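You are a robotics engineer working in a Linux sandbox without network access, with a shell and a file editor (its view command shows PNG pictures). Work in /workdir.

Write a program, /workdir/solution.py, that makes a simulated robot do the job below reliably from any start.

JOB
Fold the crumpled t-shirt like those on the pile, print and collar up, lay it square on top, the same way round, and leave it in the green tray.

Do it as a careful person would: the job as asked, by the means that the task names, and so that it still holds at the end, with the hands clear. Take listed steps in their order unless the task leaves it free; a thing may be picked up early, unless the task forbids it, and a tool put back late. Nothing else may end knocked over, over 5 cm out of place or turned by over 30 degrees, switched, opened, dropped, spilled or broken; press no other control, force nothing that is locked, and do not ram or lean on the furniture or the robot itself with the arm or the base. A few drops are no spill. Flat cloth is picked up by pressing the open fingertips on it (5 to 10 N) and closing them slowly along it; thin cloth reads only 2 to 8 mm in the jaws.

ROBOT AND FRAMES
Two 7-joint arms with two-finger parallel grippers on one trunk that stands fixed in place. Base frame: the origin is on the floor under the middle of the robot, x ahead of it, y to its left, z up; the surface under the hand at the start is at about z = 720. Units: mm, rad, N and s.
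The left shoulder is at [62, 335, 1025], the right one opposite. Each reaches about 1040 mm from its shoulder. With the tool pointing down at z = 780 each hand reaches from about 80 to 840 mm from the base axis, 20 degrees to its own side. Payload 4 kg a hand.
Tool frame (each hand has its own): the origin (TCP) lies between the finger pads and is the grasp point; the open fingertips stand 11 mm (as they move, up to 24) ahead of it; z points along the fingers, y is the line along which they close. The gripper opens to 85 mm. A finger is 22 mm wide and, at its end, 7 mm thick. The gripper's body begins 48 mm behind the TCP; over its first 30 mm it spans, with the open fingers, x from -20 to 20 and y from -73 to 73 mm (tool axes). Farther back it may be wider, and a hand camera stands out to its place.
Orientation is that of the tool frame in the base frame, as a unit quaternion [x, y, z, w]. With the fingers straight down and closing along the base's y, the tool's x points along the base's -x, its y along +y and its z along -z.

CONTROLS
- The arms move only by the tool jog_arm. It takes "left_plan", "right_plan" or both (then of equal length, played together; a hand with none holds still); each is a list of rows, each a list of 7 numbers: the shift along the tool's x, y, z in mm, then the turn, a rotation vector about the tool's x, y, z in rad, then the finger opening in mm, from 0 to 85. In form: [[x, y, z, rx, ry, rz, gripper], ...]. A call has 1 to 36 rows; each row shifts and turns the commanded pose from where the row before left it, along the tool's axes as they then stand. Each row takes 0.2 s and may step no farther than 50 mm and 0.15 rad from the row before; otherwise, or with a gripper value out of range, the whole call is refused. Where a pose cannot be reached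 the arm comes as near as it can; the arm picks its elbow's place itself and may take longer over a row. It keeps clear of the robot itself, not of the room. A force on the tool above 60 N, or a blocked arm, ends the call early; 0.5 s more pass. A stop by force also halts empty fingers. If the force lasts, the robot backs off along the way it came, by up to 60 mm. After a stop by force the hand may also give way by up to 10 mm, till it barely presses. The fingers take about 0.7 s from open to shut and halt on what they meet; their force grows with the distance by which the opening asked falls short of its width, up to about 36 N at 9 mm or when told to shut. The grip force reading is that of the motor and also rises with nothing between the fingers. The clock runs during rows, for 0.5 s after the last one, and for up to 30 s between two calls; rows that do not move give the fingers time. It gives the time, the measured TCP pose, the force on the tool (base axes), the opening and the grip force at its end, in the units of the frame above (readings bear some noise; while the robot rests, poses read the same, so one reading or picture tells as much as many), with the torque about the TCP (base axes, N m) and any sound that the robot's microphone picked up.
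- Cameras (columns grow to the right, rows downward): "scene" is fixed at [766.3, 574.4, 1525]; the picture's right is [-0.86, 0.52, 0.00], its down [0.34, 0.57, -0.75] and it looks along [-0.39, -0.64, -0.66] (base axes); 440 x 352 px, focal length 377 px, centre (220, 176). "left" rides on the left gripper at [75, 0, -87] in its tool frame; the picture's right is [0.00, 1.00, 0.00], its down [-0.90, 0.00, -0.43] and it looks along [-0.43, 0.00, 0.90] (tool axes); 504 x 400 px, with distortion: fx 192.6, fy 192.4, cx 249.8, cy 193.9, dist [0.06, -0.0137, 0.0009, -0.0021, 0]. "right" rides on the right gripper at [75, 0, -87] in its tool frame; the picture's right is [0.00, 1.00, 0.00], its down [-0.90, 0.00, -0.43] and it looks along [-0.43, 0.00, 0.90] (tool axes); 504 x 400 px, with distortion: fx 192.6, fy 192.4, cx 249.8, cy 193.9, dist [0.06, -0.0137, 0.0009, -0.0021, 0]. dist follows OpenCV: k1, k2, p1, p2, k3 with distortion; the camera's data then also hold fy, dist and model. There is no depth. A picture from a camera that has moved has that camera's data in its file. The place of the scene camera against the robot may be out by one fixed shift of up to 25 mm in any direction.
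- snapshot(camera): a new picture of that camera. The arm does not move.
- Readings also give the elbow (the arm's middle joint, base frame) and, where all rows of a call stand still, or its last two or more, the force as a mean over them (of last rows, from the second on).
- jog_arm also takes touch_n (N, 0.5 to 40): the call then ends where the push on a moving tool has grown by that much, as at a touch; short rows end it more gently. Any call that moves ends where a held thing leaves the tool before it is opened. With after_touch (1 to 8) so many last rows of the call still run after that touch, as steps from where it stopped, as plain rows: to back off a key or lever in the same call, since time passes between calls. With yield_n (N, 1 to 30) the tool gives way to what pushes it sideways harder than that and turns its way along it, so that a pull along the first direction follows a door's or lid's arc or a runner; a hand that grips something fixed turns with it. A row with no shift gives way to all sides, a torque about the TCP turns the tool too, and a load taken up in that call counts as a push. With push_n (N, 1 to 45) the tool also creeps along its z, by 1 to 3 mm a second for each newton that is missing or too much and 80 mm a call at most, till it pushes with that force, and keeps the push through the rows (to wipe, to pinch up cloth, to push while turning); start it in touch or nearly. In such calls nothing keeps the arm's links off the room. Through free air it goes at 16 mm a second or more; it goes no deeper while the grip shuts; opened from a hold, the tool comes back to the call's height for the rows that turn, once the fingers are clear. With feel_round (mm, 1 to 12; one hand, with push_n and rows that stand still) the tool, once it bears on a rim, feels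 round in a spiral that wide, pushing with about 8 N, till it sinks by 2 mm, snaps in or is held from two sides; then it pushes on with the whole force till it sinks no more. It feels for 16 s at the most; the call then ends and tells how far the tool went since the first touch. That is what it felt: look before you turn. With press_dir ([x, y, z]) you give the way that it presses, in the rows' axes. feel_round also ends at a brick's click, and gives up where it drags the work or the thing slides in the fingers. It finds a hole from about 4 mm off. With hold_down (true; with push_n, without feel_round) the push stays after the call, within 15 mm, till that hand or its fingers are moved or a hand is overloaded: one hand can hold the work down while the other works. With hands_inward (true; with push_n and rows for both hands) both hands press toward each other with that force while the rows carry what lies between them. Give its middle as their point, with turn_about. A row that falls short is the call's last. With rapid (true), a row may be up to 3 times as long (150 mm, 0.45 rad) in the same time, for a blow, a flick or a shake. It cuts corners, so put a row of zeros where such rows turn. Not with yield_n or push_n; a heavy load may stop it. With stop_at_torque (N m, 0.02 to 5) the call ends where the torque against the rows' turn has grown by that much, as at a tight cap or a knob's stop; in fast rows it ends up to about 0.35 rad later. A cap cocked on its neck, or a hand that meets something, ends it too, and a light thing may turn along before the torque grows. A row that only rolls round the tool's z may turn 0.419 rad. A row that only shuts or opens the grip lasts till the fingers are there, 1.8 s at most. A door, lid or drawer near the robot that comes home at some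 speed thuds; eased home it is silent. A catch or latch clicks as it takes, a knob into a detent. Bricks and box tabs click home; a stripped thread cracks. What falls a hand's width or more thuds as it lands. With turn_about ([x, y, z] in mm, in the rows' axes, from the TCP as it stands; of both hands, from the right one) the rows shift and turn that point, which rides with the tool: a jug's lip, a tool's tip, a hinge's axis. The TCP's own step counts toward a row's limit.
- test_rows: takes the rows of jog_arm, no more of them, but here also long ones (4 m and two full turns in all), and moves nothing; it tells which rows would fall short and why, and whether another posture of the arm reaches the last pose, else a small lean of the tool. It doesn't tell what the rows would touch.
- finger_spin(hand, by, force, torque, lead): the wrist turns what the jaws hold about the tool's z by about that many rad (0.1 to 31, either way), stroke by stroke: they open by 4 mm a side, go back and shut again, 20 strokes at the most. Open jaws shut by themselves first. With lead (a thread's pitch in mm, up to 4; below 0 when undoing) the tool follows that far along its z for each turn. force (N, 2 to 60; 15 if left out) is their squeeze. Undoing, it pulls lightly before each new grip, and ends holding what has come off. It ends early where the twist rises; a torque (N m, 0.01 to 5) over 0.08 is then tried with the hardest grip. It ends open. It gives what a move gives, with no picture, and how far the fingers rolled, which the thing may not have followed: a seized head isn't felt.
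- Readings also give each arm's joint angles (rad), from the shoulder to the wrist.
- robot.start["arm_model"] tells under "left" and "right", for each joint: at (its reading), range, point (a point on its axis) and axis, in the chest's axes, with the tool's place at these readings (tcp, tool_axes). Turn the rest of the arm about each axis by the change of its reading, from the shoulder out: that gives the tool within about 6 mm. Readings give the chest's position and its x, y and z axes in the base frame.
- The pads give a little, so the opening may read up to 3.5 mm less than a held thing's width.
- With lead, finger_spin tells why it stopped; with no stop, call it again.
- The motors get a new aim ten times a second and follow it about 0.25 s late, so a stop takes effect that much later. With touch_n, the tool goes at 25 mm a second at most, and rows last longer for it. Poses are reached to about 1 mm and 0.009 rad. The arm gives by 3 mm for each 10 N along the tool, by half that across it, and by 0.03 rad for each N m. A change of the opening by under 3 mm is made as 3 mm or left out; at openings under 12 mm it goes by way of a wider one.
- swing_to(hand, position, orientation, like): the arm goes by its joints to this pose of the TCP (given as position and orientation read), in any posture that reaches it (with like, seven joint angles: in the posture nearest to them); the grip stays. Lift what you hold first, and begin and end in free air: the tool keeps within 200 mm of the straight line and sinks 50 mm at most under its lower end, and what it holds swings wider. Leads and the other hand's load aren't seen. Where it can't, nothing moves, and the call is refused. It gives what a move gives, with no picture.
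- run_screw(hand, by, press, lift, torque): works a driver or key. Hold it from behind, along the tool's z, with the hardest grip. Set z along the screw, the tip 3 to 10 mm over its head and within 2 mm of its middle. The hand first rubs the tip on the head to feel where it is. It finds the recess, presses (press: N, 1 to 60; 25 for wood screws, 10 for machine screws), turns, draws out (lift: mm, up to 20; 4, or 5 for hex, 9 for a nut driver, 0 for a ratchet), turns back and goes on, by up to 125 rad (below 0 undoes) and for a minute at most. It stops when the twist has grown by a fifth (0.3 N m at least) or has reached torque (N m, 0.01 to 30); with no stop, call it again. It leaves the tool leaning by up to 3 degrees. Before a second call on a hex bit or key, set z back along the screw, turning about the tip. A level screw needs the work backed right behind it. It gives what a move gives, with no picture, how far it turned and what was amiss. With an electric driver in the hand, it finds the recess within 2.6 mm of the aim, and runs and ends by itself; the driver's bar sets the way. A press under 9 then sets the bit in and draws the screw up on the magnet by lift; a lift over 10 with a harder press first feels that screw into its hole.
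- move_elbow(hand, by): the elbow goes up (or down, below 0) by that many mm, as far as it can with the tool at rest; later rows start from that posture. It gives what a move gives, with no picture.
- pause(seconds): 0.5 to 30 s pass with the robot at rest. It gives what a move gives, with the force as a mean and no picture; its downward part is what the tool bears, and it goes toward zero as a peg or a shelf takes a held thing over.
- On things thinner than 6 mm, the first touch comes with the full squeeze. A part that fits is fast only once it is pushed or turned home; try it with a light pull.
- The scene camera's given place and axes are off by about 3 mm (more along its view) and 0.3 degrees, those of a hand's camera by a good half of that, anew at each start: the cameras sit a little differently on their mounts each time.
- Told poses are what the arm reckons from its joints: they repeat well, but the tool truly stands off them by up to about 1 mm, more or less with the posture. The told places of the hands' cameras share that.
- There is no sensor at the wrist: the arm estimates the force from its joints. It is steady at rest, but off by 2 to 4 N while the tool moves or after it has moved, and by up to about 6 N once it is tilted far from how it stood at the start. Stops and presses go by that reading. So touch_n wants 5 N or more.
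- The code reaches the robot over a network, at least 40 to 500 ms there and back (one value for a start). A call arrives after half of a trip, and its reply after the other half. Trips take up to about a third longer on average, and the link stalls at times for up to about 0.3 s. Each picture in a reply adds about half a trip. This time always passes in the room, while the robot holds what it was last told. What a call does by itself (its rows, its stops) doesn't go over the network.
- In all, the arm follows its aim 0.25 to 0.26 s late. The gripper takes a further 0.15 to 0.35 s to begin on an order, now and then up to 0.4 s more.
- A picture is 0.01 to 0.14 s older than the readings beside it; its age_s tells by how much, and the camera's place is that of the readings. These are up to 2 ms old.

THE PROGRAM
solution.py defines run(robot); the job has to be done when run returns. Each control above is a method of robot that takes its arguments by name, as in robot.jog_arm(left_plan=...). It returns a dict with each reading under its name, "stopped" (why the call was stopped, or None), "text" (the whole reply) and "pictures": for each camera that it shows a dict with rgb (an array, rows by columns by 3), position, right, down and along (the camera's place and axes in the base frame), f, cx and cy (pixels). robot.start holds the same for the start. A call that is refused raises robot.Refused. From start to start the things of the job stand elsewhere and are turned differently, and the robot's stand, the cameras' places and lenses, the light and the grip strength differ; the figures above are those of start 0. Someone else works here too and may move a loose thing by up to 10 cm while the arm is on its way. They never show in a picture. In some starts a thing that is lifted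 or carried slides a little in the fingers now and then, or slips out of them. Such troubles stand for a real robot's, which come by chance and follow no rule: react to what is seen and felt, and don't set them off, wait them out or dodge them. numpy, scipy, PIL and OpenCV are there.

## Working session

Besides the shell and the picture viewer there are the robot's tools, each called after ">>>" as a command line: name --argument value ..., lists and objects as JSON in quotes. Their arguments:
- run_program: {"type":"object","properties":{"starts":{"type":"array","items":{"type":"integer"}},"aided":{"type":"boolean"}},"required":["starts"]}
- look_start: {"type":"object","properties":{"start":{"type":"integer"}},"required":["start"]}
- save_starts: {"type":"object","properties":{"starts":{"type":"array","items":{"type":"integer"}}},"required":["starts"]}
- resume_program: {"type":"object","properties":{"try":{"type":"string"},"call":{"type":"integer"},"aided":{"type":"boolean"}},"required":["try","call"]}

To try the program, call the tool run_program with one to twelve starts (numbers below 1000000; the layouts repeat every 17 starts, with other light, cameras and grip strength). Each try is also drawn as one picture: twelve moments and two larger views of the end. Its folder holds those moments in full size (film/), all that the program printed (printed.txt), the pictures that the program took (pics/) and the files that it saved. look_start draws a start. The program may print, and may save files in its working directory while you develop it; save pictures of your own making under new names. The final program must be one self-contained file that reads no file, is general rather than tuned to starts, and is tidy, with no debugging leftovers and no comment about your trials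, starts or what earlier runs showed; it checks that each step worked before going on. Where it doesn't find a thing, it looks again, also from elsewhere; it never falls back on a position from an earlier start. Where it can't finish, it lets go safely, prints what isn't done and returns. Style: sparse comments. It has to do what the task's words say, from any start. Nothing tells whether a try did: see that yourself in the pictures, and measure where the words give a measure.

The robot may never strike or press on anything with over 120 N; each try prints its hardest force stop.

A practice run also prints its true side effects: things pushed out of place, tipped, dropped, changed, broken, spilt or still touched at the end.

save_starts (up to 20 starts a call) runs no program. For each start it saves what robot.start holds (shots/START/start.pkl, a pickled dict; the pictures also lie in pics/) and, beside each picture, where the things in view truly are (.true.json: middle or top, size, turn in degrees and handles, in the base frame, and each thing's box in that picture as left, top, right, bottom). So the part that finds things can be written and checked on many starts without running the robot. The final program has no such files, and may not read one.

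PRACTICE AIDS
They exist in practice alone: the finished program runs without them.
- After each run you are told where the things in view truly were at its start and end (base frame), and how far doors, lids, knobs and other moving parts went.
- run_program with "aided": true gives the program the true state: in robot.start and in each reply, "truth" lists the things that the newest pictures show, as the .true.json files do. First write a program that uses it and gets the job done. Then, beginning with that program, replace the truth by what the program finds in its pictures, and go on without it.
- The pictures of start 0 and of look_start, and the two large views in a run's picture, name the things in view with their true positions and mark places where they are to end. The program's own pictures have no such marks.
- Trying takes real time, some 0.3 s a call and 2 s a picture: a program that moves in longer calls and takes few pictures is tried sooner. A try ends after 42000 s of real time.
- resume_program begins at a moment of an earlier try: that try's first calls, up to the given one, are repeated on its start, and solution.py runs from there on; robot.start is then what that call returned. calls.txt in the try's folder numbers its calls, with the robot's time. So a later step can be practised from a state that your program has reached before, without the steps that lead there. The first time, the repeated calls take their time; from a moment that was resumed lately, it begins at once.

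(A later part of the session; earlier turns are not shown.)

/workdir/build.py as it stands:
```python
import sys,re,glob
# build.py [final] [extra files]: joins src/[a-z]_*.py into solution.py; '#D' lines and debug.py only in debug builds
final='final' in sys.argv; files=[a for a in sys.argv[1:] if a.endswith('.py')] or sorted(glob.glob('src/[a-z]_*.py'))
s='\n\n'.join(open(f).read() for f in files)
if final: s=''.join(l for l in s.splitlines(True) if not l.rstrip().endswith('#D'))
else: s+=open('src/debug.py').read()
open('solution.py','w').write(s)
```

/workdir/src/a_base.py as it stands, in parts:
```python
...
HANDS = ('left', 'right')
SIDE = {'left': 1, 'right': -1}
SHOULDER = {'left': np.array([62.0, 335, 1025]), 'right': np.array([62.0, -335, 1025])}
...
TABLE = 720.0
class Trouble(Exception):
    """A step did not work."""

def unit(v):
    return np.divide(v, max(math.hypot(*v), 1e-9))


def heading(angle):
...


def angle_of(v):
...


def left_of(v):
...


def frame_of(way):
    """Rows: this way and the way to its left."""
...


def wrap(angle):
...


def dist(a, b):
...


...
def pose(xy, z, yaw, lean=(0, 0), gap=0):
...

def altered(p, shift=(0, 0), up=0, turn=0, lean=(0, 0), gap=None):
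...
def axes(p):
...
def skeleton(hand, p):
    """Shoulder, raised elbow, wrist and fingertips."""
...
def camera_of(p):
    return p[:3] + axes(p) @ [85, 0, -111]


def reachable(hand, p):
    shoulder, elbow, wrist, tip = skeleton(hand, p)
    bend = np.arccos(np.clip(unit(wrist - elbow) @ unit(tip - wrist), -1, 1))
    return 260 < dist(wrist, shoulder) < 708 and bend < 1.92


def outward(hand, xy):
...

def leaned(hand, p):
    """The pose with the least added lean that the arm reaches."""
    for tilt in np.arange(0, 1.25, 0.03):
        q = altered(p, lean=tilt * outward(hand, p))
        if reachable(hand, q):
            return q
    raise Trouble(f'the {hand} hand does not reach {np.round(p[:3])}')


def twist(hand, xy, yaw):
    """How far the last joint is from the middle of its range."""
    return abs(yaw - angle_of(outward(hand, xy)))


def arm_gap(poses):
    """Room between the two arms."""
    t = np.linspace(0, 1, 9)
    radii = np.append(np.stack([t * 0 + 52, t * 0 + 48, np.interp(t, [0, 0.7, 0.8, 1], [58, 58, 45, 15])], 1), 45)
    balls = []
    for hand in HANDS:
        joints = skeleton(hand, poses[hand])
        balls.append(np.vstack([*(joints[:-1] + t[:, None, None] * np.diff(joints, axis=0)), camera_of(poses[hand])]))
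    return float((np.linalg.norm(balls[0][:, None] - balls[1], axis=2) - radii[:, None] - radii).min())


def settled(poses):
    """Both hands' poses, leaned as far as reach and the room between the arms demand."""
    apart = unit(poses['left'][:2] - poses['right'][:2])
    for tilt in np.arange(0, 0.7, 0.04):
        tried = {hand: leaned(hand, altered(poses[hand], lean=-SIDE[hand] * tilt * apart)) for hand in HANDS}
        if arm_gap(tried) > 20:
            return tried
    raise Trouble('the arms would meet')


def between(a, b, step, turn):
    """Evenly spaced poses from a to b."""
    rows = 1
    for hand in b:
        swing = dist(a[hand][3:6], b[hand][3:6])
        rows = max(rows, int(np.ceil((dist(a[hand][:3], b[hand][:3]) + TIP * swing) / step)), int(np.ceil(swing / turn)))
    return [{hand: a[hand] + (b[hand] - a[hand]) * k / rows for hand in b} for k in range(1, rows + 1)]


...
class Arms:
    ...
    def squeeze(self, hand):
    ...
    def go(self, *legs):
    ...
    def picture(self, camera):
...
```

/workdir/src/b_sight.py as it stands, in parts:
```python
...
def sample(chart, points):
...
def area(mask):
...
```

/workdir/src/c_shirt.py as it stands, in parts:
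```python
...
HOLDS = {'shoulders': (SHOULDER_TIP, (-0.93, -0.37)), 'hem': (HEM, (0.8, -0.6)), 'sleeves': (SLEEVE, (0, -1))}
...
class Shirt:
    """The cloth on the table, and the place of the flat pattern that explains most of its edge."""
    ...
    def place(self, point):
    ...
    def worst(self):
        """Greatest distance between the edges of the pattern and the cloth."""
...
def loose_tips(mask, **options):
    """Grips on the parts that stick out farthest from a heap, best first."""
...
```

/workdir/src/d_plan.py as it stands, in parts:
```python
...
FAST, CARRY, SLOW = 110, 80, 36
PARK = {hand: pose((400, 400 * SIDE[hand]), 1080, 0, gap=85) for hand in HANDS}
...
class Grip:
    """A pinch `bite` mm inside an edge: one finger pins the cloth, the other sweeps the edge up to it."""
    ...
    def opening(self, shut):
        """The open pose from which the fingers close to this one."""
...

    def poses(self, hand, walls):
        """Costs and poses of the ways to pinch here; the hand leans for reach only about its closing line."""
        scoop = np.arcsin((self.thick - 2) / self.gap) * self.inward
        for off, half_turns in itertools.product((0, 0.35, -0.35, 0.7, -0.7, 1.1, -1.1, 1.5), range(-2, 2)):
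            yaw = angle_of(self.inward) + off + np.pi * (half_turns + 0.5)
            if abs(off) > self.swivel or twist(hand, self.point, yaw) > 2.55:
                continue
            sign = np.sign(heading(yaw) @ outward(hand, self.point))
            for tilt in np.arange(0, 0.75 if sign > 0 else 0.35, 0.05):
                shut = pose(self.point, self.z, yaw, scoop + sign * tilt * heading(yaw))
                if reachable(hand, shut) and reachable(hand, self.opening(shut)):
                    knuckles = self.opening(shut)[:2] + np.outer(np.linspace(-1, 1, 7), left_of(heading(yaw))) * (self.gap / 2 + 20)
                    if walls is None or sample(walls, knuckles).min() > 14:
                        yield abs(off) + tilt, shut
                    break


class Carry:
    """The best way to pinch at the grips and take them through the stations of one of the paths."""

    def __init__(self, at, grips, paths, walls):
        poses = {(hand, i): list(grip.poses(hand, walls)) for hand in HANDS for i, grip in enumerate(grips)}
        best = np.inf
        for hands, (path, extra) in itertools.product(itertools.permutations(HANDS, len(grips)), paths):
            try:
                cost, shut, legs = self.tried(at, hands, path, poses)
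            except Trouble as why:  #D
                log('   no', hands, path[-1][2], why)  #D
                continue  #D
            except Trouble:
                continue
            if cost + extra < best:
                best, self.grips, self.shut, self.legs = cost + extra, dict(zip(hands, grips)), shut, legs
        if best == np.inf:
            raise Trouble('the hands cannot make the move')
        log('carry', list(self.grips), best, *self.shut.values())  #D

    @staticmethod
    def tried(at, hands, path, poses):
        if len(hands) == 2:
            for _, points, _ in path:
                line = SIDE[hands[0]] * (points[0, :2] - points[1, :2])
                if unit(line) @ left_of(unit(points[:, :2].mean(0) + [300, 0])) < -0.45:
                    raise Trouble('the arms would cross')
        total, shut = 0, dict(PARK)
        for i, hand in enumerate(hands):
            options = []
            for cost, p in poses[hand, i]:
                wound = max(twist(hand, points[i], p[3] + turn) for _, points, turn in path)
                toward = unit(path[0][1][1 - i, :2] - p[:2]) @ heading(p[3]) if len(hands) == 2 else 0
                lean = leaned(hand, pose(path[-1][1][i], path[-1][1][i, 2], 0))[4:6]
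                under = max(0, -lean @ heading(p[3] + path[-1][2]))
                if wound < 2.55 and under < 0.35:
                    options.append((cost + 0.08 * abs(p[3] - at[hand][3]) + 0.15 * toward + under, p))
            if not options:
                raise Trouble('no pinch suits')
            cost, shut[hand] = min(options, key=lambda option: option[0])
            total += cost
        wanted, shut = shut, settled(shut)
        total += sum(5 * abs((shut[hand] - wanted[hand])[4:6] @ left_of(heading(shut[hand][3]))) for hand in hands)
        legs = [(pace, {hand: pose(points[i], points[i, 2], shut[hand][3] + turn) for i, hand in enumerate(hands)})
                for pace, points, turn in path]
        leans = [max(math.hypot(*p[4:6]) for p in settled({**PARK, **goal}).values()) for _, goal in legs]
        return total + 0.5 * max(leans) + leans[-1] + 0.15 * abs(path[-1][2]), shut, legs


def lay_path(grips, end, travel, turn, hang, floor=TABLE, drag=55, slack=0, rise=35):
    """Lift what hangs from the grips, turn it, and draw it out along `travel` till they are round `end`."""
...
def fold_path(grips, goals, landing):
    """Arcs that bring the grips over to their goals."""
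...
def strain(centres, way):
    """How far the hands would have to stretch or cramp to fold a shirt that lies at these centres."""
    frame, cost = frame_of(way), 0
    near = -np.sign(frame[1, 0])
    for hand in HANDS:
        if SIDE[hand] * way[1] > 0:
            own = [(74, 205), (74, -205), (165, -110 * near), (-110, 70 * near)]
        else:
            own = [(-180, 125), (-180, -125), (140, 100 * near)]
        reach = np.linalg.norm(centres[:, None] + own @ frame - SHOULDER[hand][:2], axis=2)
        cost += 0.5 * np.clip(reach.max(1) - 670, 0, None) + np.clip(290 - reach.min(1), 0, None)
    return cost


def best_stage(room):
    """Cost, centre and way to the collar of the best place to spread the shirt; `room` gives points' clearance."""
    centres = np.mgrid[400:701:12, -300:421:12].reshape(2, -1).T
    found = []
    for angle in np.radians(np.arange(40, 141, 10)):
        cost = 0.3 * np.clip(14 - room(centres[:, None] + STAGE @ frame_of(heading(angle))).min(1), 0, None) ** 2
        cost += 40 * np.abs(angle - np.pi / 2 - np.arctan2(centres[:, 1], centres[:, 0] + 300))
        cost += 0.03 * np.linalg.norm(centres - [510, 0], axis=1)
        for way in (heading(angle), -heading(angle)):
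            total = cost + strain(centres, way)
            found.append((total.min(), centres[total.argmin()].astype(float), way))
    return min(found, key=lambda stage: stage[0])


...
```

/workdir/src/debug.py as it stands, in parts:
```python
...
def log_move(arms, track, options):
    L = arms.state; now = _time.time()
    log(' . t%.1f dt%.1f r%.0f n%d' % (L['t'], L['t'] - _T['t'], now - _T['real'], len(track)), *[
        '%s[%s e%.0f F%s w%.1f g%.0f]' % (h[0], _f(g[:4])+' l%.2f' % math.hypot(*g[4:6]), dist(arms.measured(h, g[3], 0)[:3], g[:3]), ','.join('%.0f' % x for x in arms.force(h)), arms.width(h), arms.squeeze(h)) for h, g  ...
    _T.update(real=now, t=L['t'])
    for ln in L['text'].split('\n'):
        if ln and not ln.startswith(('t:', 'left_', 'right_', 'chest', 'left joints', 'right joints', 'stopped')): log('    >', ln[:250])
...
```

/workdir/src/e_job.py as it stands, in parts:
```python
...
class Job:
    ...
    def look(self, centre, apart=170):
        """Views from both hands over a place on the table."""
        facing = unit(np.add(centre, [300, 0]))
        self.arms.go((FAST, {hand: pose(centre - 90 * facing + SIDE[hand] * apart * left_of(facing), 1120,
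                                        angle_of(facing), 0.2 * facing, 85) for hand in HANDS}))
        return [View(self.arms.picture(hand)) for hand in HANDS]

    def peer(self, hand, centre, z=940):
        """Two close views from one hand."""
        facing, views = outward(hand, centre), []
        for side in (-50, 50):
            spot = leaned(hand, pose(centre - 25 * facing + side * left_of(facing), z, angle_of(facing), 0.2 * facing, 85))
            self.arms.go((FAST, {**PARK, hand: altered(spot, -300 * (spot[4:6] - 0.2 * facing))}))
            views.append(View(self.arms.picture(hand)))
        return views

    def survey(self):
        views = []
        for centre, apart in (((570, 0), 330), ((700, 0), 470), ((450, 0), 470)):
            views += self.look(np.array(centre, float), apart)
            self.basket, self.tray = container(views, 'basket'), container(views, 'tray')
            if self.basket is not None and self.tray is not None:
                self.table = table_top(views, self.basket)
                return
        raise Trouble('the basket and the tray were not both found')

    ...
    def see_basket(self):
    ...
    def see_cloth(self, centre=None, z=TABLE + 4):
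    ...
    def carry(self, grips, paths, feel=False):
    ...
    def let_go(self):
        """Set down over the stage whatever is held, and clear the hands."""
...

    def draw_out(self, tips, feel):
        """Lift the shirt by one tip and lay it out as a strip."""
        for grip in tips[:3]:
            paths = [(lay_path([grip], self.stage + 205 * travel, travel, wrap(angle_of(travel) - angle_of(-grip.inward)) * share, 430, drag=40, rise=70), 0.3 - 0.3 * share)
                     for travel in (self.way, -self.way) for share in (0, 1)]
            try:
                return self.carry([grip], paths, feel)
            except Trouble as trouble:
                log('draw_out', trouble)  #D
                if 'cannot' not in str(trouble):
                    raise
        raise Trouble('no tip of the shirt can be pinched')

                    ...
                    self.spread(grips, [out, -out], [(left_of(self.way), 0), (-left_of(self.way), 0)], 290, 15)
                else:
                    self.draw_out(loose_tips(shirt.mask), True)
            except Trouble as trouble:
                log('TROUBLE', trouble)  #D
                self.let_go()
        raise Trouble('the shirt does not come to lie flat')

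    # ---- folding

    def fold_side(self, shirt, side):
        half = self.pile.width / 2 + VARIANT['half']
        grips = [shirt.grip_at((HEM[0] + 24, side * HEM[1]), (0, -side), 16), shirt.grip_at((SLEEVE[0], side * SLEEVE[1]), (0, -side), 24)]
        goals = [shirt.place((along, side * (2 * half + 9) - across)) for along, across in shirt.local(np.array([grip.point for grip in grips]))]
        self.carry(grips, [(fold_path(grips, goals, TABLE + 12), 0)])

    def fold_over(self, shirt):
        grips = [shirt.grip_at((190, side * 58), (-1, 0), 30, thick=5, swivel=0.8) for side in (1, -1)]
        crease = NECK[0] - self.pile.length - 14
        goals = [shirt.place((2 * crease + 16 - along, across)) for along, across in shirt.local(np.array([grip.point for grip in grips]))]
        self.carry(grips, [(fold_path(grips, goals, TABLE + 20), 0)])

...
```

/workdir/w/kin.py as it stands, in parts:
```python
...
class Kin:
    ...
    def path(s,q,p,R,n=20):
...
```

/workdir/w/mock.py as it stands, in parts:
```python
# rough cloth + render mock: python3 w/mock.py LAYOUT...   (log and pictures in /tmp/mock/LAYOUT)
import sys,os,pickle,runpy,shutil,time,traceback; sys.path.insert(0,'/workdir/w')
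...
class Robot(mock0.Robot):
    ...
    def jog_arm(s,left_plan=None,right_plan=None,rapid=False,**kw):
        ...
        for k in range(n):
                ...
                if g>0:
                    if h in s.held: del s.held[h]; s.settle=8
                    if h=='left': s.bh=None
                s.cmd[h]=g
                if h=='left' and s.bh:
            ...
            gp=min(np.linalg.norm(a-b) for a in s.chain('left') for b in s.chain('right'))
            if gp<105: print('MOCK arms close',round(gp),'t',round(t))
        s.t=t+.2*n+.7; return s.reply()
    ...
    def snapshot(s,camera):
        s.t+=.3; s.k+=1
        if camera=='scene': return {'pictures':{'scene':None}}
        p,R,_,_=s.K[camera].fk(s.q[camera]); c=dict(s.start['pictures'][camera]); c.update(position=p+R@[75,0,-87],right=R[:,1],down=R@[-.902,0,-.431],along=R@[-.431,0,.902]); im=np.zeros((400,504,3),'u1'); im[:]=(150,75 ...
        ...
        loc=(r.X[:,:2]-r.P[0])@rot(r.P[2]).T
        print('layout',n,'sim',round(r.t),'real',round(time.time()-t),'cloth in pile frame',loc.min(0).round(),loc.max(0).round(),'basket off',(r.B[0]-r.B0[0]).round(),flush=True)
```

View /workdir/w/m0.png

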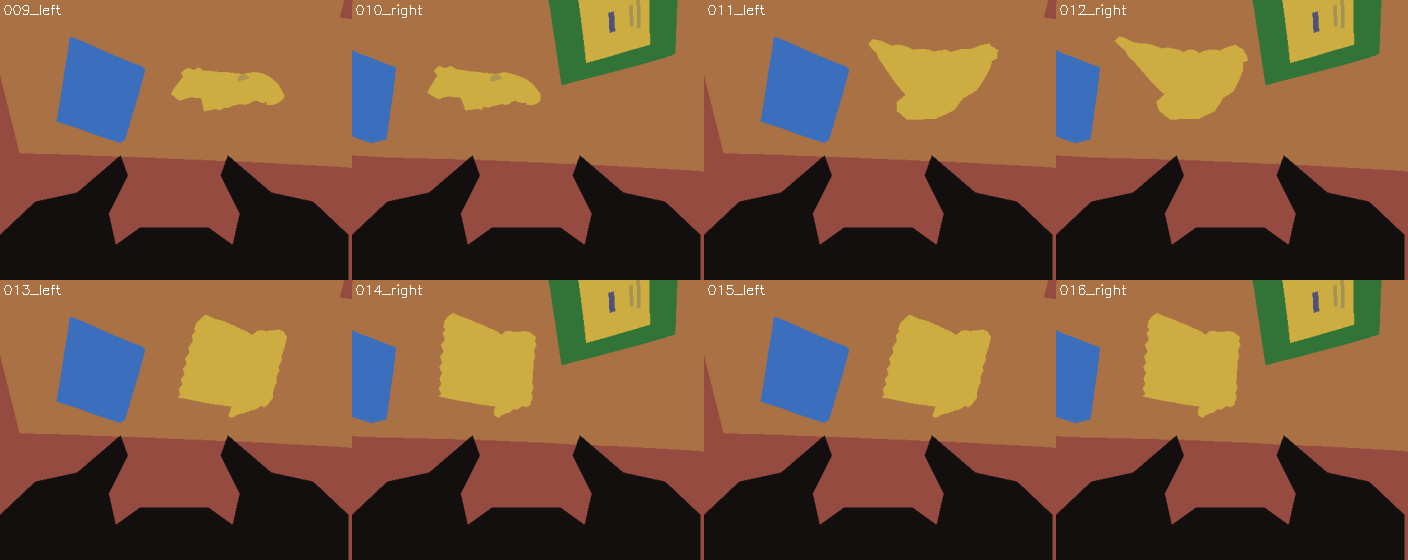

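```bash
cd /workdir && python3 - <<'E'
s=open('src/a_base.py').read()
s=s.replace("""    apart = unit(poses['left'][:2] - poses['right'][:2])
""","""    left, right = poses['left'][:2], poses['right'][:2]
    apart = unit(unit(left - right) + 1.5 * left_of(facing((left + right) / 2)))
""")
s=s.replace('''def leaned(hand''','''def facing(xy):
    """The way both arms together face to work at a place."""
    return unit(np.add(xy, [300, 0]))


def leaned(hand''')
open('src/a_base.py','w').write(s)
s=open('src/d_plan.py').read()
s=s.replace("left_of(unit(points[:, :2].mean(0) + [300, 0]))","left_of(facing(points[:, :2].mean(0)))")
s=s.replace("        if best == np.inf:\n            raise Trouble('the hands cannot make the move')\n","        if best == np.inf:\n            raise Trouble('the hands cannot make the move')\n        self.cost = best  #D\n")
open('src/d_plan.py','w').write(s)
s=open('src/e_job.py').read()
s=s.replace("""        facing = unit(np.add(centre, [300, 0]))
        self.arms.go((FAST, {hand: pose(centre - 90 * facing + SIDE[hand] * apart * left_of(facing), 1120,
                                        angle_of(facing), 0.2 * facing, 85) for hand in HANDS}))""","""        ahead = facing(centre)
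        self.arms.go((FAST, {hand: pose(centre - 90 * ahead + SIDE[hand] * apart * left_of(ahead), 1120,
                                        angle_of(ahead), 0.2 * ahead, 85) for hand in HANDS}))""")
a=s.index('    def peer'); b=s.index('    def survey'); s=s[:a]+s[a:b].replace('facing','ahead')+s[b:]
open('src/e_job.py','w').write(s)
E
cat > w/t6.py <<'E'
exec(open('/workdir/w/S.py').read())
def log(*a): pass
def cost(g,p):
    try: return '%4.1f'%Carry(PARK,g,p,None).cost
    except Trouble: return '  X '
for C in ((470,0),(550,180),(450,300),(450,-260),(650,60)):
  C=np.array(C,float); print(C,'  shoulders keep/flip, hem keep/flip, side, side, half')
  for deg in (20,35,50,65,90,115,130,145,160):
    out=[]
    for sg in (1,-1):
        way=sg*heading(np.radians(deg)+angle_of(facing(C))); F=frame_of(way); G=lambda p,n,b,**k:Grip(C+np.array(p)@F,unit(n)@F,b,**k); r=[]
        for hold in ('shoulders','hem'):
            p,n=HOLDS[hold]; g=[G(np.multiply(p,[1,s]),np.multiply(n,[1,s]),22) for s in (1,-1)]; o=way*(1 if hold!='hem' else -1)
            for k in (o,-o): r.append(cost(g,[(lay_path(g,C+182*t,t,turn,375),0) for t in (way,-way) for turn in wrap(angle_of(t)-angle_of(k))+np.array([0,-2,2])*np.pi if abs(turn)<3.7]))
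        for s in (1,-1):
            g=[G((-174,s*138),(0,-s),16),G((74,s*222),(0,-s),24)]; r.append(cost(g,[(fold_path(g,[C+np.array(q)@F for q in ((-174,s*59),(74,-s*17))],732),0)]))
        g=[G((190,s*58),(-1,0),30,thick=5,swivel=.8) for s in (1,-1)]; r.append(cost(g,[(fold_path(g,[C+np.array((-150,s*58))@F for s in (1,-1)],740),0)]))
        out.append(' '.join(r))
    print(deg,' || '.join(out))
E
python3 w/t6.py
```

```text
[470.   0.]   shoulders keep/flip, hem keep/flip, side, side, half
20  0.3  0.5  0.2 -0.1  0.0  0.9  1.5 ||  0.2  0.2  0.4  0.5  0.3  0.1  1.8
35  0.4  0.5  0.5  0.2  0.1  0.8  3.5 ||  0.5  0.2  0.6  0.6  0.2  0.1  2.5
50  1.2  1.0  0.5  0.2  0.1  0.8  4.0 ||  0.5  0.2  1.2  1.1  0.1  0.1  3.1
65  1.2  1.2  0.5  0.3  0.2  0.6  3.9 ||  0.4  0.2  1.4  1.4  0.2  0.2  3.9
90  0.4  0.3  0.4  0.4 -0.0 -0.0  4.1 ||  0.4  0.3  0.4  0.4 -0.0 -0.0  4.1
115  0.4  0.2  1.4  1.4  0.2  0.2  3.9 ||  1.2  1.2  0.5  0.3  0.6  0.2  3.9
130  0.5  0.2  1.2  1.1  0.1  0.1  3.1 ||  1.2  1.0  0.5  0.2  0.8  0.1  4.0
145  0.5  0.2  0.6  0.6  0.1  0.2  2.5 ||  0.4  0.5  0.5  0.2  0.8  0.1  3.5
160  0.2  0.2  0.4  0.5  0.1  0.3  1.8 ||  0.3  0.5  0.2 -0.1  0.9  0.0  1.5
[550. 180.]   shoulders keep/flip, hem keep/flip, side, side, half
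20  2.5  2.1  0.5  0.7  0.1  0.3   X  ||  0.5  0.7  2.3  1.9  0.3  0.2  2.1
35  3.0  2.5  0.5  1.1  0.1  0.6   X  ||  0.7  1.1  3.0  2.5  0.2  0.1  2.8
50  3.2   X    X   1.2  0.2  0.7   X  ||   X   1.1   X    X   0.3  0.2  3.4
65  3.4   X   2.1  1.2  0.2  0.5   X  ||  5.0  1.2   X    X   0.8  0.2  4.2
90  0.7  0.6  1.6  0.9 -0.0  0.7  2.7 ||  1.5  0.5  0.7  0.7  1.6 -0.0  4.1
115  0.4  0.4  1.2  1.2  0.1  1.7  3.7 ||  0.8  0.8  0.4  0.4  2.5  0.1  3.3
130  0.5  0.3  1.2  1.1  0.1  2.1  3.1 ||  0.8  0.8  0.5  0.3  2.6  0.3  3.0
145  0.5  0.2  0.7  0.8  0.2  2.2  2.5 ||  0.4  0.5  0.2 -0.0   X   0.3  2.9
160  0.3  0.2  0.8  0.7  1.1  2.4  1.8 ||  0.8  0.7  0.3  0.1  2.7 -0.0  2.2
[450. 300.]   shoulders keep/flip, hem keep/flip, side, side, half
20  2.7   X    X    X   0.1  0.1   X  ||   X    X   2.7   X   0.1  1.9   X 
35  3.2   X    X    X   0.2  0.2   X  ||   X    X    X    X   0.2  0.7   X 
50   X    X    X   1.4   X   0.2   X  ||   X   1.3   X    X   0.5  0.2   X 
65   X    X   2.3  1.5   X  -0.0   X  ||  5.2  1.4   X    X   0.9  0.2   X 
90  1.9   X   5.0  0.5   X   1.2  3.3 ||  6.5  0.5  2.2   X   1.8   X   4.1
115  0.3   X    X   0.4   X   2.2  3.3 ||   X   0.3  0.6   X    X    X   3.0
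130  0.4  0.5  0.4  0.4  0.2  2.6  3.2 ||  0.5  0.4  0.4   X    X    X   2.4
145  0.5  0.3  0.5  0.5  0.4   X    X  ||  0.5  0.6  0.2  0.5   X    X   1.8
160   X    X   1.0   X   1.6   X    X  ||  1.0   X    X    X    X  -0.0   X 
[ 450. -260.]   shoulders keep/flip, hem keep/flip, side, side, half
20  0.7   X    X    X  -0.0   X    X  ||   X    X   0.7   X   2.3  0.7   X 
35  0.4   X   0.1  0.4   X    X   1.9 ||   X   0.2  0.4  0.4  2.2  0.2   X 
50  0.3  0.3  0.4  0.5   X   2.6  2.5 ||  0.3  0.3  0.3  0.4  2.0  0.1  4.0
65   X   0.3  0.3   X    X   2.3  3.0 ||  0.3   X    X   0.3  1.7   X   3.8
90  1.5  0.4  1.6   X    X   1.6  4.1 ||  1.4   X   1.2  0.4  0.6   X   4.3
115  5.0  1.2   X    X   0.2  0.7   X  ||  3.4   X   2.1  1.2 -0.0   X    X 
130   X   1.1  3.2   X   0.2  0.3   X  ||  3.2   X    X   1.1  0.2   X    X 
145   X    X   2.7   X   0.2  0.1   X  ||  2.8   X    X    X   0.2  0.2   X 
160   X    X   2.2   X   1.5  0.1   X  ||  2.3   X    X    X   0.1  0.1   X 
[650.  60.]   shoulders keep/flip, hem keep/flip, side, side, half
20  2.5  2.2  0.5  0.7  0.1  3.0   X  ||  0.5  0.7  2.6  2.2  1.6  0.7  2.1
35  3.0  2.6   X   0.9  0.1  2.6   X  ||  0.5  1.1  3.0   X   1.6  0.1  2.8
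50  3.4   X    X   1.2  0.2  2.0   X  ||   X   1.1   X    X   1.8  0.1  3.4
65  3.3   X    X   1.2 -0.0  1.8  5.6 ||  4.0  1.2   X    X   2.0  0.2  4.2
90  1.5  1.6  1.7  1.9 -0.0  2.4  3.7 ||  1.9  2.3  1.1  1.3  2.2 -0.0  5.1
115  0.6  0.9  3.4  3.0  0.2  2.0  4.1 ||  3.5  3.1  0.6  0.9  2.5  0.1  5.6
130  0.6  0.8  2.7  2.3  0.1  2.1  3.2 ||  2.8  2.5  0.7  0.9  2.6  0.3  5.0
145  0.7  0.8  2.3  2.0  0.3  2.3  2.6 ||  2.5  2.2  0.4  0.6  2.6  0.4  4.6
160  0.4  0.5  2.1  1.9  1.6  2.4  1.9 ||  2.3  2.2  0.4  0.4  2.7  0.4   X 
```

```bash
cd /workdir && python3 - <<'E'
s=open('src/a_base.py').read()
a=s.index('def leaned(hand'); b=s.index('def twist')
s=s[:a]+'''def leaned(hand, p, level=False):
    """The pose with the least added lean that the arm reaches. A `level` lean keeps both fingertips as low."""
    way = outward(hand, p)
    if dist(skeleton(hand, p)[2], SHOULDER[hand]) < 300:
        way = -way
    if level:
        way = np.sign(way @ heading(p[3])) * heading(p[3])
    for tilt in np.arange(0, 0.75 if level else 1.25, 0.03):
        q = altered(p, lean=tilt * way)
        if reachable(hand, q):
            return q
    raise Trouble(f'the {hand} hand does not reach {np.round(p[:3])}')


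'''+s[b:]
s=s.replace("return 260 < dist(wrist, shoulder) < 708 and bend < 1.92","return 252 < dist(wrist, shoulder) < 708 and bend < 1.92 and camera_of(p)[2] > TABLE + 70")
s=s.replace("[t * 0 + 52, t * 0 + 48, np.interp(t, [0, 0.7, 0.8, 1], [58, 58, 45, 15])], 1), 45)","[t * 0 + 60, t * 0 + 57, np.interp(t, [0, 0.7, 0.8, 1], [62, 62, 50, 18])], 1), 48)")
a=s.index('def settled'); b=s.index('def between')
s=s[:a]+'''def settled(poses, level=False):
    """Both hands' poses, leaned as far as reach and the room between the arms demand."""
    left, right = poses['left'][:2], poses['right'][:2]
    apart = unit(unit(left - right) + 1.2 * left_of(facing((left + right) / 2)))
    ways = {hand: -SIDE[hand] * apart for hand in HANDS}
    if level:
        ways = {hand: way @ heading(poses[hand][3]) * heading(poses[hand][3]) for hand, way in ways.items()}
    for tilt in np.arange(0, 0.7, 0.04):
        tried = {hand: leaned(hand, altered(poses[hand], lean=tilt * ways[hand]), level) for hand in HANDS}
        if arm_gap(tried) > 0:
            return tried
    raise Trouble('the arms would meet')


'''+s[b:]
s=s.replace("    return p[:3] + axes(p) @ [85, 0, -111]","    return p[:3] + axes(p) @ (85, 0, -111)")
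open('src/a_base.py','w').write(s)

s=open('src/d_plan.py').read()
a=s.index('    def poses(self'); b=s.index('class Carry')
s=s[:a]+'''    def poses(self, hand, walls):
        """Costs and poses of the ways to pinch here."""
        scoop = np.arcsin((self.thick - 2) / self.gap) * self.inward
        for off, half_turns in itertools.product((0, 0.35, -0.35, 0.7, -0.7, 1.1, -1.1, 1.5), range(-2, 2)):
            yaw = angle_of(self.inward) + off + np.pi * (half_turns + 0.5)
            if abs(off) > self.swivel or twist(hand, self.point, yaw) > 2.55:
                continue
            shut = pose(self.point, self.z, yaw, scoop)
            try:
                shut[4:6] = leaned(hand, self.opening(leaned(hand, shut, True)), True)[4:6]
            except Trouble:
                continue
            knuckles = self.opening(shut)[:2] + np.outer(np.linspace(-1, 1, 7), left_of(heading(yaw))) * (self.gap / 2 + 20)
            if walls is None or sample(walls, knuckles).min() > 14:
                yield 0.7 * abs(off) + dist(shut[4:6], scoop), shut


'''+s[b:]
s=s.replace('''        wanted, shut = shut, settled(shut)
        total += sum(5 * abs((shut[hand] - wanted[hand])[4:6] @ left_of(heading(shut[hand][3]))) for hand in hands)
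''','''        wanted, shut = shut, settled(shut, True)
        total += sum(dist(shut[hand], wanted[hand]) for hand in hands)
''')
open('src/d_plan.py','w').write(s)
E
sed -i 's/s\*58/s*66/g; s/(20,35,50,65,90,115,130,145,160)/(35,50,70,90,110,130,145)/; s/(450,300),(450,-260)/(450,300),(520,300),(450,-260),(520,-260)/' w/t6.py; time python3 w/t6.py
```

```text
[470.   0.]   shoulders keep/flip, hem keep/flip, side, side, half
35  0.4  0.5  0.5  0.2  0.1  0.6  1.7 ||  0.5  0.2  0.6  0.6  0.2  0.1  1.2
50  0.8  0.9  0.5  0.2  0.1  0.7  1.6 ||  0.5  0.2  1.0  1.0  0.1  0.1  1.1
70  0.8  0.8  0.5  0.3  0.2  0.4   X  ||  0.4  0.2  1.2  1.2  0.2  0.2  1.1
90  0.4  0.3  0.4  0.4 -0.0 -0.0  1.0 ||  0.4  0.3  0.4  0.4 -0.0 -0.0  1.0
110  0.4  0.2  1.2  1.2  0.2  0.2  1.1 ||  0.8  0.8  0.5  0.3  0.4  0.2   X 
130  0.5  0.2  1.0  1.0  0.1  0.1  1.1 ||  0.8  0.9  0.5  0.2  0.7  0.1  1.6
145  0.5  0.2  0.6  0.6  0.1  0.2  1.2 ||  0.4  0.5  0.5  0.2  0.6  0.1  1.7
[550. 180.]   shoulders keep/flip, hem keep/flip, side, side, half
35  2.6  2.2  0.5  1.1  0.1  0.6   X  ||  0.7  1.1  2.6  2.1  0.2  0.1  1.5
50  2.7   X    X   1.2  0.2  0.6   X  ||   X   1.1  2.9   X   0.3  0.2  1.5
70  2.7   X   2.1  1.2 -0.0  0.4   X  ||  2.6  1.1   X    X   0.9  0.2  1.5
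90  0.6  0.5  1.1  0.8 -0.0  0.6  1.0 ||  1.0  0.5  0.7  0.7  1.4 -0.0  1.0
110  0.4  0.4  1.0  1.0  0.2  1.4  1.1 ||  0.5  0.6  0.4  0.4  1.8  0.0  1.2
130  0.5  0.3  1.1  1.0  0.1  1.8  1.1 ||  0.7  0.7  0.5  0.3  2.1  0.3  1.5
145  0.5  0.2  0.6  0.7  0.2  2.0  1.1 ||  0.4  0.5  0.2 -0.0  2.0  0.3  1.5
[450. 300.]   shoulders keep/flip, hem keep/flip, side, side, half
35  2.9   X    X   1.4  0.2  0.2   X  ||   X   1.3   X    X   0.2  0.2   X 
50  3.2   X    X   1.4  0.3  0.2   X  ||   X   1.3   X    X   0.5  0.2  1.6
70   X    X   2.4  1.5  0.9 -0.0   X  ||  2.8  1.4   X    X   1.1  0.2  1.6
90  1.5  4.4  3.8  0.5  0.4  0.8  1.9 ||  2.9  0.5  1.3  4.0  1.6  0.5  1.1
110  0.4   X    X   0.3  0.3  1.7   X  ||   X   0.3  0.4   X    X   0.5  1.1
130  0.4  0.5  0.4  0.4  0.2  2.3  1.1 ||  0.4  0.4  0.4  0.4   X   0.7  1.2
145  0.5  0.3  0.5  0.5  0.3  2.6  1.2 ||  0.5  0.5  0.2  0.2   X   0.6  1.2
[520. 300.]   shoulders keep/flip, hem keep/flip, side, side, half
35   X    X    X   1.6  0.2  0.2   X  ||   X   1.5   X    X   0.4  0.3  1.8
50   X    X    X   1.8  0.2  0.2   X  ||   X   1.7   X    X   0.7  0.3  1.8
70   X    X    X    X   0.1  0.3   X  ||   X   2.0   X    X   1.4  0.4  1.8
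90  1.1  0.9   X   0.6  0.1  1.5  1.4 ||   X   0.6  1.1  0.9  2.0  0.3  1.2
110  0.6  0.5  0.4  0.5  0.1  2.1  1.1 ||  0.4  0.5  0.5  0.5   X   0.4  1.1
130  0.4  0.4  0.4  0.4  0.4   X   1.1 ||  0.4  0.4  0.4  0.3   X   0.6  1.2
145  0.5  0.5  0.8  0.7  1.0   X   1.2 ||  0.9  0.7  0.3  0.2   X   0.6  1.2
[ 450. -260.]   shoulders keep/flip, hem keep/flip, side, side, half
35  0.4  0.5  0.1  0.2  0.4  2.1  1.2 ||  0.4  0.2  0.4  0.4  2.0  0.2  1.2
50  0.3  0.3  0.4  0.3  0.6  2.2  1.1 ||  0.3  0.3  0.3  0.4  1.8  0.1  1.1
70   X   0.3  0.3   X   0.4  1.8  1.1 ||  0.3   X    X   0.3  1.4  0.2  1.1
90  0.9  0.4  1.0  3.6  0.4  1.4  1.1 ||  0.7  4.1  1.0  0.4  0.5  0.3  1.7
110  2.5  1.1   X    X   0.2  0.8  1.5 ||  2.7   X   2.1  1.2 -0.0  0.9   X 
130   X   1.1  2.9   X   0.2  0.3  1.5 ||  2.8   X    X   1.1  0.2  0.3   X 
145  0.8  1.1  2.5  2.1  0.1  0.1   X  ||  2.5  2.2  0.9  1.1  0.2  0.2   X 
[ 520. -260.]   shoulders keep/flip, hem keep/flip, side, side, half
35  0.6  0.6  0.2  0.1  0.5   X   1.2 ||  0.5  0.4  0.6  0.6   X   0.5  1.1
50  0.3  0.4  0.4  0.3  0.5   X   1.1 ||  0.4  0.3  0.3  0.4  2.4  0.2  1.1
70  0.4  0.4  0.4  0.4  0.3   X   1.1 ||  0.4  0.4  0.4  0.4  1.8  0.1  1.1
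90  2.9  0.5  0.9  0.8  0.1  1.7  1.0 ||  0.9  0.7  3.9  0.5  1.2  0.1  1.3
110   X   1.4   X    X   0.2  1.1  1.6 ||   X    X   2.4  1.5  0.1  0.1   X 
130   X   1.4   X    X   0.2  0.5  1.7 ||   X    X    X   1.5  0.2  0.2   X 
145   X   1.3   X    X   0.2  0.2  1.6 ||  3.0   X    X   1.3  0.1  0.1   X 
[650.  60.]   shoulders keep/flip, hem keep/flip, side, side, half
35  2.6  2.2   X   0.9  0.1  1.6   X  ||  0.5  1.1  2.7   X   1.5  0.1  1.5
50  2.7   X    X   1.2  0.2  1.9   X  ||   X   1.1   X    X   1.6  0.1  1.6
70  2.6   X    X   1.2 -0.0  1.4   X  ||  3.6  1.1   X    X   1.8  0.2  1.5
90  0.8  1.0  1.2  1.5 -0.0  2.0  1.2 ||  1.2  1.4  0.9  1.0  1.8 -0.0   X 
110  0.6  0.8  2.4  2.0  0.2  2.1  1.3 ||  2.3  1.9  0.6  0.9  1.9  0.0   X 
130  0.6  0.8  2.4  2.0  0.1  1.9  1.4 ||  2.1  1.8  0.7  0.9  2.2  0.3   X 
145  0.7  0.8  2.1  1.8  0.3  2.0  1.3 ||  2.1  1.9  0.4  0.6  2.0  0.4  2.7
real	0m25.341s
user	0m25.486s
sys	0m0.048s
```

```bash
cd /workdir && python3 - <<'E'
s=open('src/a_base.py').read()
s=s.replace('''def unit(v):''','''class NoWay(Trouble):
    """The hands cannot make a move; nothing has been touched."""


def unit(v):''',1)
open('src/a_base.py','w').write(s)
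s=open('src/d_plan.py').read()
s=s.replace("raise Trouble('the hands cannot make the move')","raise NoWay('the hands cannot make the move')")
s=s.replace("np.arctan2(centres[:, 1], centres[:, 0] + 300))","np.arctan2(centres[:, 1], centres[:, 0]))").replace("cost += 40 * np.abs(angle","cost += 70 * np.abs(angle")
s=s.replace('''            except Trouble as why:  #D
                log('   no', hands, path[-1][2], why)  #D
                continue  #D
''','')
s=s.replace("np.clip(290 - reach.min(1), 0, None)","0.6 * np.clip(280 - reach.min(1), 0, None)")
open('src/d_plan.py','w').write(s)
s=open('src/e_job.py').read()
a=s.index('    def draw_out'); b=s.index('    # ---- folding')
s=s[:a]+'''    def draw_out(self, grip):
        """Lift the shirt by one tip and lay it out as a strip."""
        paths = []
        for travel in (self.way, -self.way):
            turn = wrap(angle_of(travel) - angle_of(-grip.inward))
            for share in (0, 1):
                paths.append((lay_path([grip], self.stage + 205 * travel, travel, share * turn, 430, drag=40, rise=70), 0.3 - 0.3 * share))
        self.carry([grip], paths, True)

    def spread(self, grips, keep, travels, hang, slack):
        """Lift the shirt by two grips and lay it flat. `keep` is the way of travel that keeps the same face up."""
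        paths = []
        for travel, extra in travels:
            for way in keep:
                for turn in wrap(angle_of(travel) - angle_of(way)) + np.array([0, -2, 2]) * np.pi:
                    if abs(turn) < 3.7:
                        paths.append((lay_path(grips, self.stage + (hang - 10) / 2 * travel, travel, turn, hang, slack=slack), extra))
        self.carry(grips, paths)

    def spread_by(self, shirt, hold):
        grips = shirt.grips(hold)
        collar = -1 if hold == 'hem' else 1
        out = collar * left_of(unit(grips[1].point - grips[0].point))
        travels = [(collar * way, 0.02 * strain(self.stage[None], way)[0]) for way in (self.way, -self.way)]
        self.spread(grips, [out if shirt.bar is None else -out], travels, 275 if hold == 'sleeves' else 375, 6)

    def spread_ends(self, grips):
        out = left_of(unit(grips[1].point - grips[0].point))
        self.spread(grips, [out, -out], [(left_of(self.way), 0), (-left_of(self.way), 0)], 290, 15)

    def first_way(self, moves):
        """Make the first of the moves that the hands can make, and give its name."""
        for name, move, *arguments in moves:
            try:
                log('MOVE', name)  #D
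                move(*arguments)
                return name
            except NoWay:
                continue
        raise Trouble('no part of the shirt can be pinched')

    def unfold(self):
        self.first_way([('tip', self.draw_out, grip) for grip in loose_tips(self.see_basket(), floor=TABLE + 4)])
        last = None
        for _ in range(6):
            try:
                shirt = Shirt(*self.see_cloth())
                exposure = {hold: shirt.exposure(hold) for hold in HOLDS}
                log('SHIRT', shirt.score, shirt.centre, angle_of(shirt.way), 'worst', shirt.worst(), 'area', area(shirt.mask), 'bar', shirt.bar, *[x for kv in exposure.items() for x in kv])  #D
                if shirt.worst() < 30 and shirt.bar is None:
                    return shirt
                holds = [hold for hold in HOLDS if exposure[hold] < 13 and shirt.score > 0.45]
                moves = [(hold, self.spread_by, shirt, hold) for hold in sorted(holds, key=lambda hold: (hold == 'sleeves', hold == last))]
                ends = shirt.ends()
                if dist(ends[0].point, ends[1].point) > 350 and last != 'ends':
                    moves.append(('ends', self.spread_ends, ends))
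                last = self.first_way(moves + [('tip', self.draw_out, grip) for grip in loose_tips(shirt.mask)])
            except Trouble as trouble:
                log('TROUBLE', trouble)  #D
                self.let_go()
                if self.arms.picture('scene'): pass  #D
        raise Trouble('the shirt does not come to lie flat')

'''+s[b:]
s=s.replace("side * 58","side * 66")
open('src/e_job.py','w').write(s)
s=open('w/mock.py').read()
s=s.replace("                    if h in s.held: del s.held[h]; s.settle=8","                    if h in s.held:\n                        if len(s.held)==2 and s.high>1000: s.snap=[s.U[I].mean(0) for I in s.held.values()]\n                        del s.held[h]; s.settle=8")
s=s.replace("            gp=min(","            s.high=max(getattr(s,'high',0),s.X[:,2].max()) if s.held else getattr(s,'high',0)*(len(s.held)>0)\n            gp=min(")
s=s.replace("        if camera=='scene':","""        if getattr(s,'snap',None):
            a,b=s.snap; s.snap=None
            if abs(a[0]-b[0])<40 and abs(a[0])>120:
                Y=s.X[:,:2]-s.X[:,:2].mean(0); U=s.U-s.U.mean(0); u,_,vt=np.linalg.svd(U.T@Y); s.X=np.c_[U@(u@vt)+s.X[:,:2].mean(0),np.full(len(U),721.)]; s.V*=0
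        if camera=='scene':""")
s=s.replace("if gp<105: print('MOCK arms close',round(gp),'t',round(t))","s.gp=min(getattr(s,'gp',999),gp)").replace("'basket off',","'gap',round(r.gp),'basket off',")
open('w/mock.py','w').write(s)
s=open('src/debug.py').read()
s=s.replace("g%.0f]' %","g%.0f el%.0f]' %").replace("arms.squeeze(h)) for h","arms.squeeze(h), dist(L[h + '_elbow'], skeleton(h, g)[1])) for h")
open('src/debug.py','w').write(s)
E
cat > w/mall.sh <<'E'
cd /workdir; export OMP_NUM_THREADS=1 OPENBLAS_NUM_THREADS=1
echo ${@:-$(seq 0 16)} | tr ' ' '\n' | xargs -P2 -I{} sh -c 'python3 w/mock.py {} > /tmp/mock{}.txt 2>&1'
for n in ${@:-$(seq 0 16)}; do grep -v 'MOCK short' /tmp/mock$n.txt | tail -4; echo "   short: $(grep -c 'MOCK short' /tmp/mock$n.txt)" $(grep -E '^(MOVE|TROUBLE)' /tmp/mock/$n/log.txt | cut -c1-40 | sed 's/MOVE //' | tr '\n' ',') ; done
E
python3 build.py; time bash w/mall.sh
```

```text
/workdir/solution.py:269: RuntimeWarning: overflow encountered in multiply
  return CELL * np.where(mask, inside - 0.5, 0.5 - outside)
layout 0 sim 123 real 17 cloth in pile frame [ -63. -112.] [83. 62.] gap 114 basket off [ 0. -0.]
   short: 0 tip,ends,shoulders,
Not done: the shirt does not come to lie flat
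layout 1 sim 123 real 19 cloth in pile frame [204. 124.] [582. 379.] gap 32 basket off [  0. 255.]
   short: 0 tip,ends,shoulders,tip,ends,shoulders,tip,
/workdir/solution.py:269: RuntimeWarning: overflow encountered in multiply
  return CELL * np.where(mask, inside - 0.5, 0.5 - outside)
layout 2 sim 126 real 17 cloth in pile frame [-73. -64.] [ 82. 139.] gap 112 basket off [-0. -0.]
   short: 0 tip,ends,shoulders,
Not done: the shirt does not come to lie flat
layout 3 sim 127 real 19 cloth in pile frame [-128.  261.] [ 37. 651.] gap 146 basket off [0. 0.]
   short: 0 tip,ends,tip,tip,ends,tip,tip,
/workdir/solution.py:269: RuntimeWarning: overflow encountered in multiply
  return CELL * np.where(mask, inside - 0.5, 0.5 - outside)
layout 4 sim 122 real 16 cloth in pile frame [-65. -75.] [ 56. 135.] gap 136 basket off [-0.  1.]
   short: 0 tip,ends,shoulders,
/workdir/solution.py:269: RuntimeWarning: overflow encountered in multiply
  return CELL * np.where(mask, inside - 0.5, 0.5 - outside)
layout 5 sim 122 real 16 cloth in pile frame [-71. -75.] [ 72. 135.] gap 165 basket off [ 0. -0.]
   short: 0 tip,ends,shoulders,
/workdir/solution.py:269: RuntimeWarning: overflow encountered in multiply
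  return CELL * np.where(mask, inside - 0.5, 0.5 - outside)
layout 6 sim 120 real 16 cloth in pile frame [-85. -74.] [ 59. 129.] gap 142 basket off [0. 0.]
   short: 0 tip,ends,shoulders,
/workdir/solution.py:269: RuntimeWarning: overflow encountered in multiply
  return CELL * np.where(mask, inside - 0.5, 0.5 - outside)
layout 7 sim 157 real 22 cloth in pile frame [-51. -89.] [ 55. 113.] gap 147 basket off [-0.  0.]
   short: 0 tip,ends,tip,ends,shoulders,
/workdir/solution.py:269: RuntimeWarning: overflow encountered in multiply
  return CELL * np.where(mask, inside - 0.5, 0.5 - outside)
layout 8 sim 123 real 17 cloth in pile frame [-87. -70.] [ 71. 138.] gap 138 basket off [-0.  0.]
   short: 0 tip,ends,shoulders,
/workdir/solution.py:269: RuntimeWarning: overflow encountered in multiply
  return CELL * np.where(mask, inside - 0.5, 0.5 - outside)
layout 9 sim 123 real 17 cloth in pile frame [-88. -75.] [ 54. 134.] gap 109 basket off [0. 0.]
   short: 0 tip,ends,shoulders,
/workdir/solution.py:269: RuntimeWarning: overflow encountered in multiply
  return CELL * np.where(mask, inside - 0.5, 0.5 - outside)
layout 10 sim 121 real 16 cloth in pile frame [-69. -92.] [ 52. 133.] gap 129 basket off [ 0. -0.]
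   short: 0 tip,ends,shoulders,
Not done: the hands cannot make the move
layout 11 sim 86 real 12 cloth in pile frame [-650.  152.] [-237.  410.] gap 96 basket off [-70. 230.]
   short: 0 tip,ends,shoulders,
/workdir/solution.py:269: RuntimeWarning: overflow encountered in multiply
  return CELL * np.where(mask, inside - 0.5, 0.5 - outside)
layout 12 sim 124 real 16 cloth in pile frame [-45. -82.] [ 79. 108.] gap 127 basket off [ 0. -0.]
   short: 0 tip,ends,shoulders,
Not done: the shirt does not come to lie flat
layout 13 sim 125 real 18 cloth in pile frame [-607.   92.] [-216.  275.] gap 303 basket off [ -0. 230.]
   short: 0 tip,ends,tip,ends,tip,ends,tip,
    raise Trouble(f"a move ended early: {self.state['stopped'] or 'out of reach'}")
<run_path>.Trouble: a move ended early: out of reach
Not done: a move ended early: out of reach
layout 14 sim 102 real 14 cloth in pile frame [-53. 434.] [103. 637.] gap 140 basket off [  0. 155.]
   short: 7 tip,ends,shoulders,
/workdir/solution.py:269: RuntimeWarning: overflow encountered in multiply
  return CELL * np.where(mask, inside - 0.5, 0.5 - outside)
layout 15 sim 126 real 16 cloth in pile frame [ -34. -163.] [111.  55.] gap 97 basket off [ 0. -0.]
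   short: 0 tip,ends,shoulders,
/workdir/solution.py:269: RuntimeWarning: overflow encountered in multiply
  return CELL * np.where(mask, inside - 0.5, 0.5 - outside)
layout 16 sim 124 real 15 cloth in pile frame [ -84. -122.] [58. 49.] gap 110 basket off [ 0. -0.]
   short: 0 tip,ends,shoulders,
real	2m27.793s
user	4m36.717s
sys	0m8.869s
```

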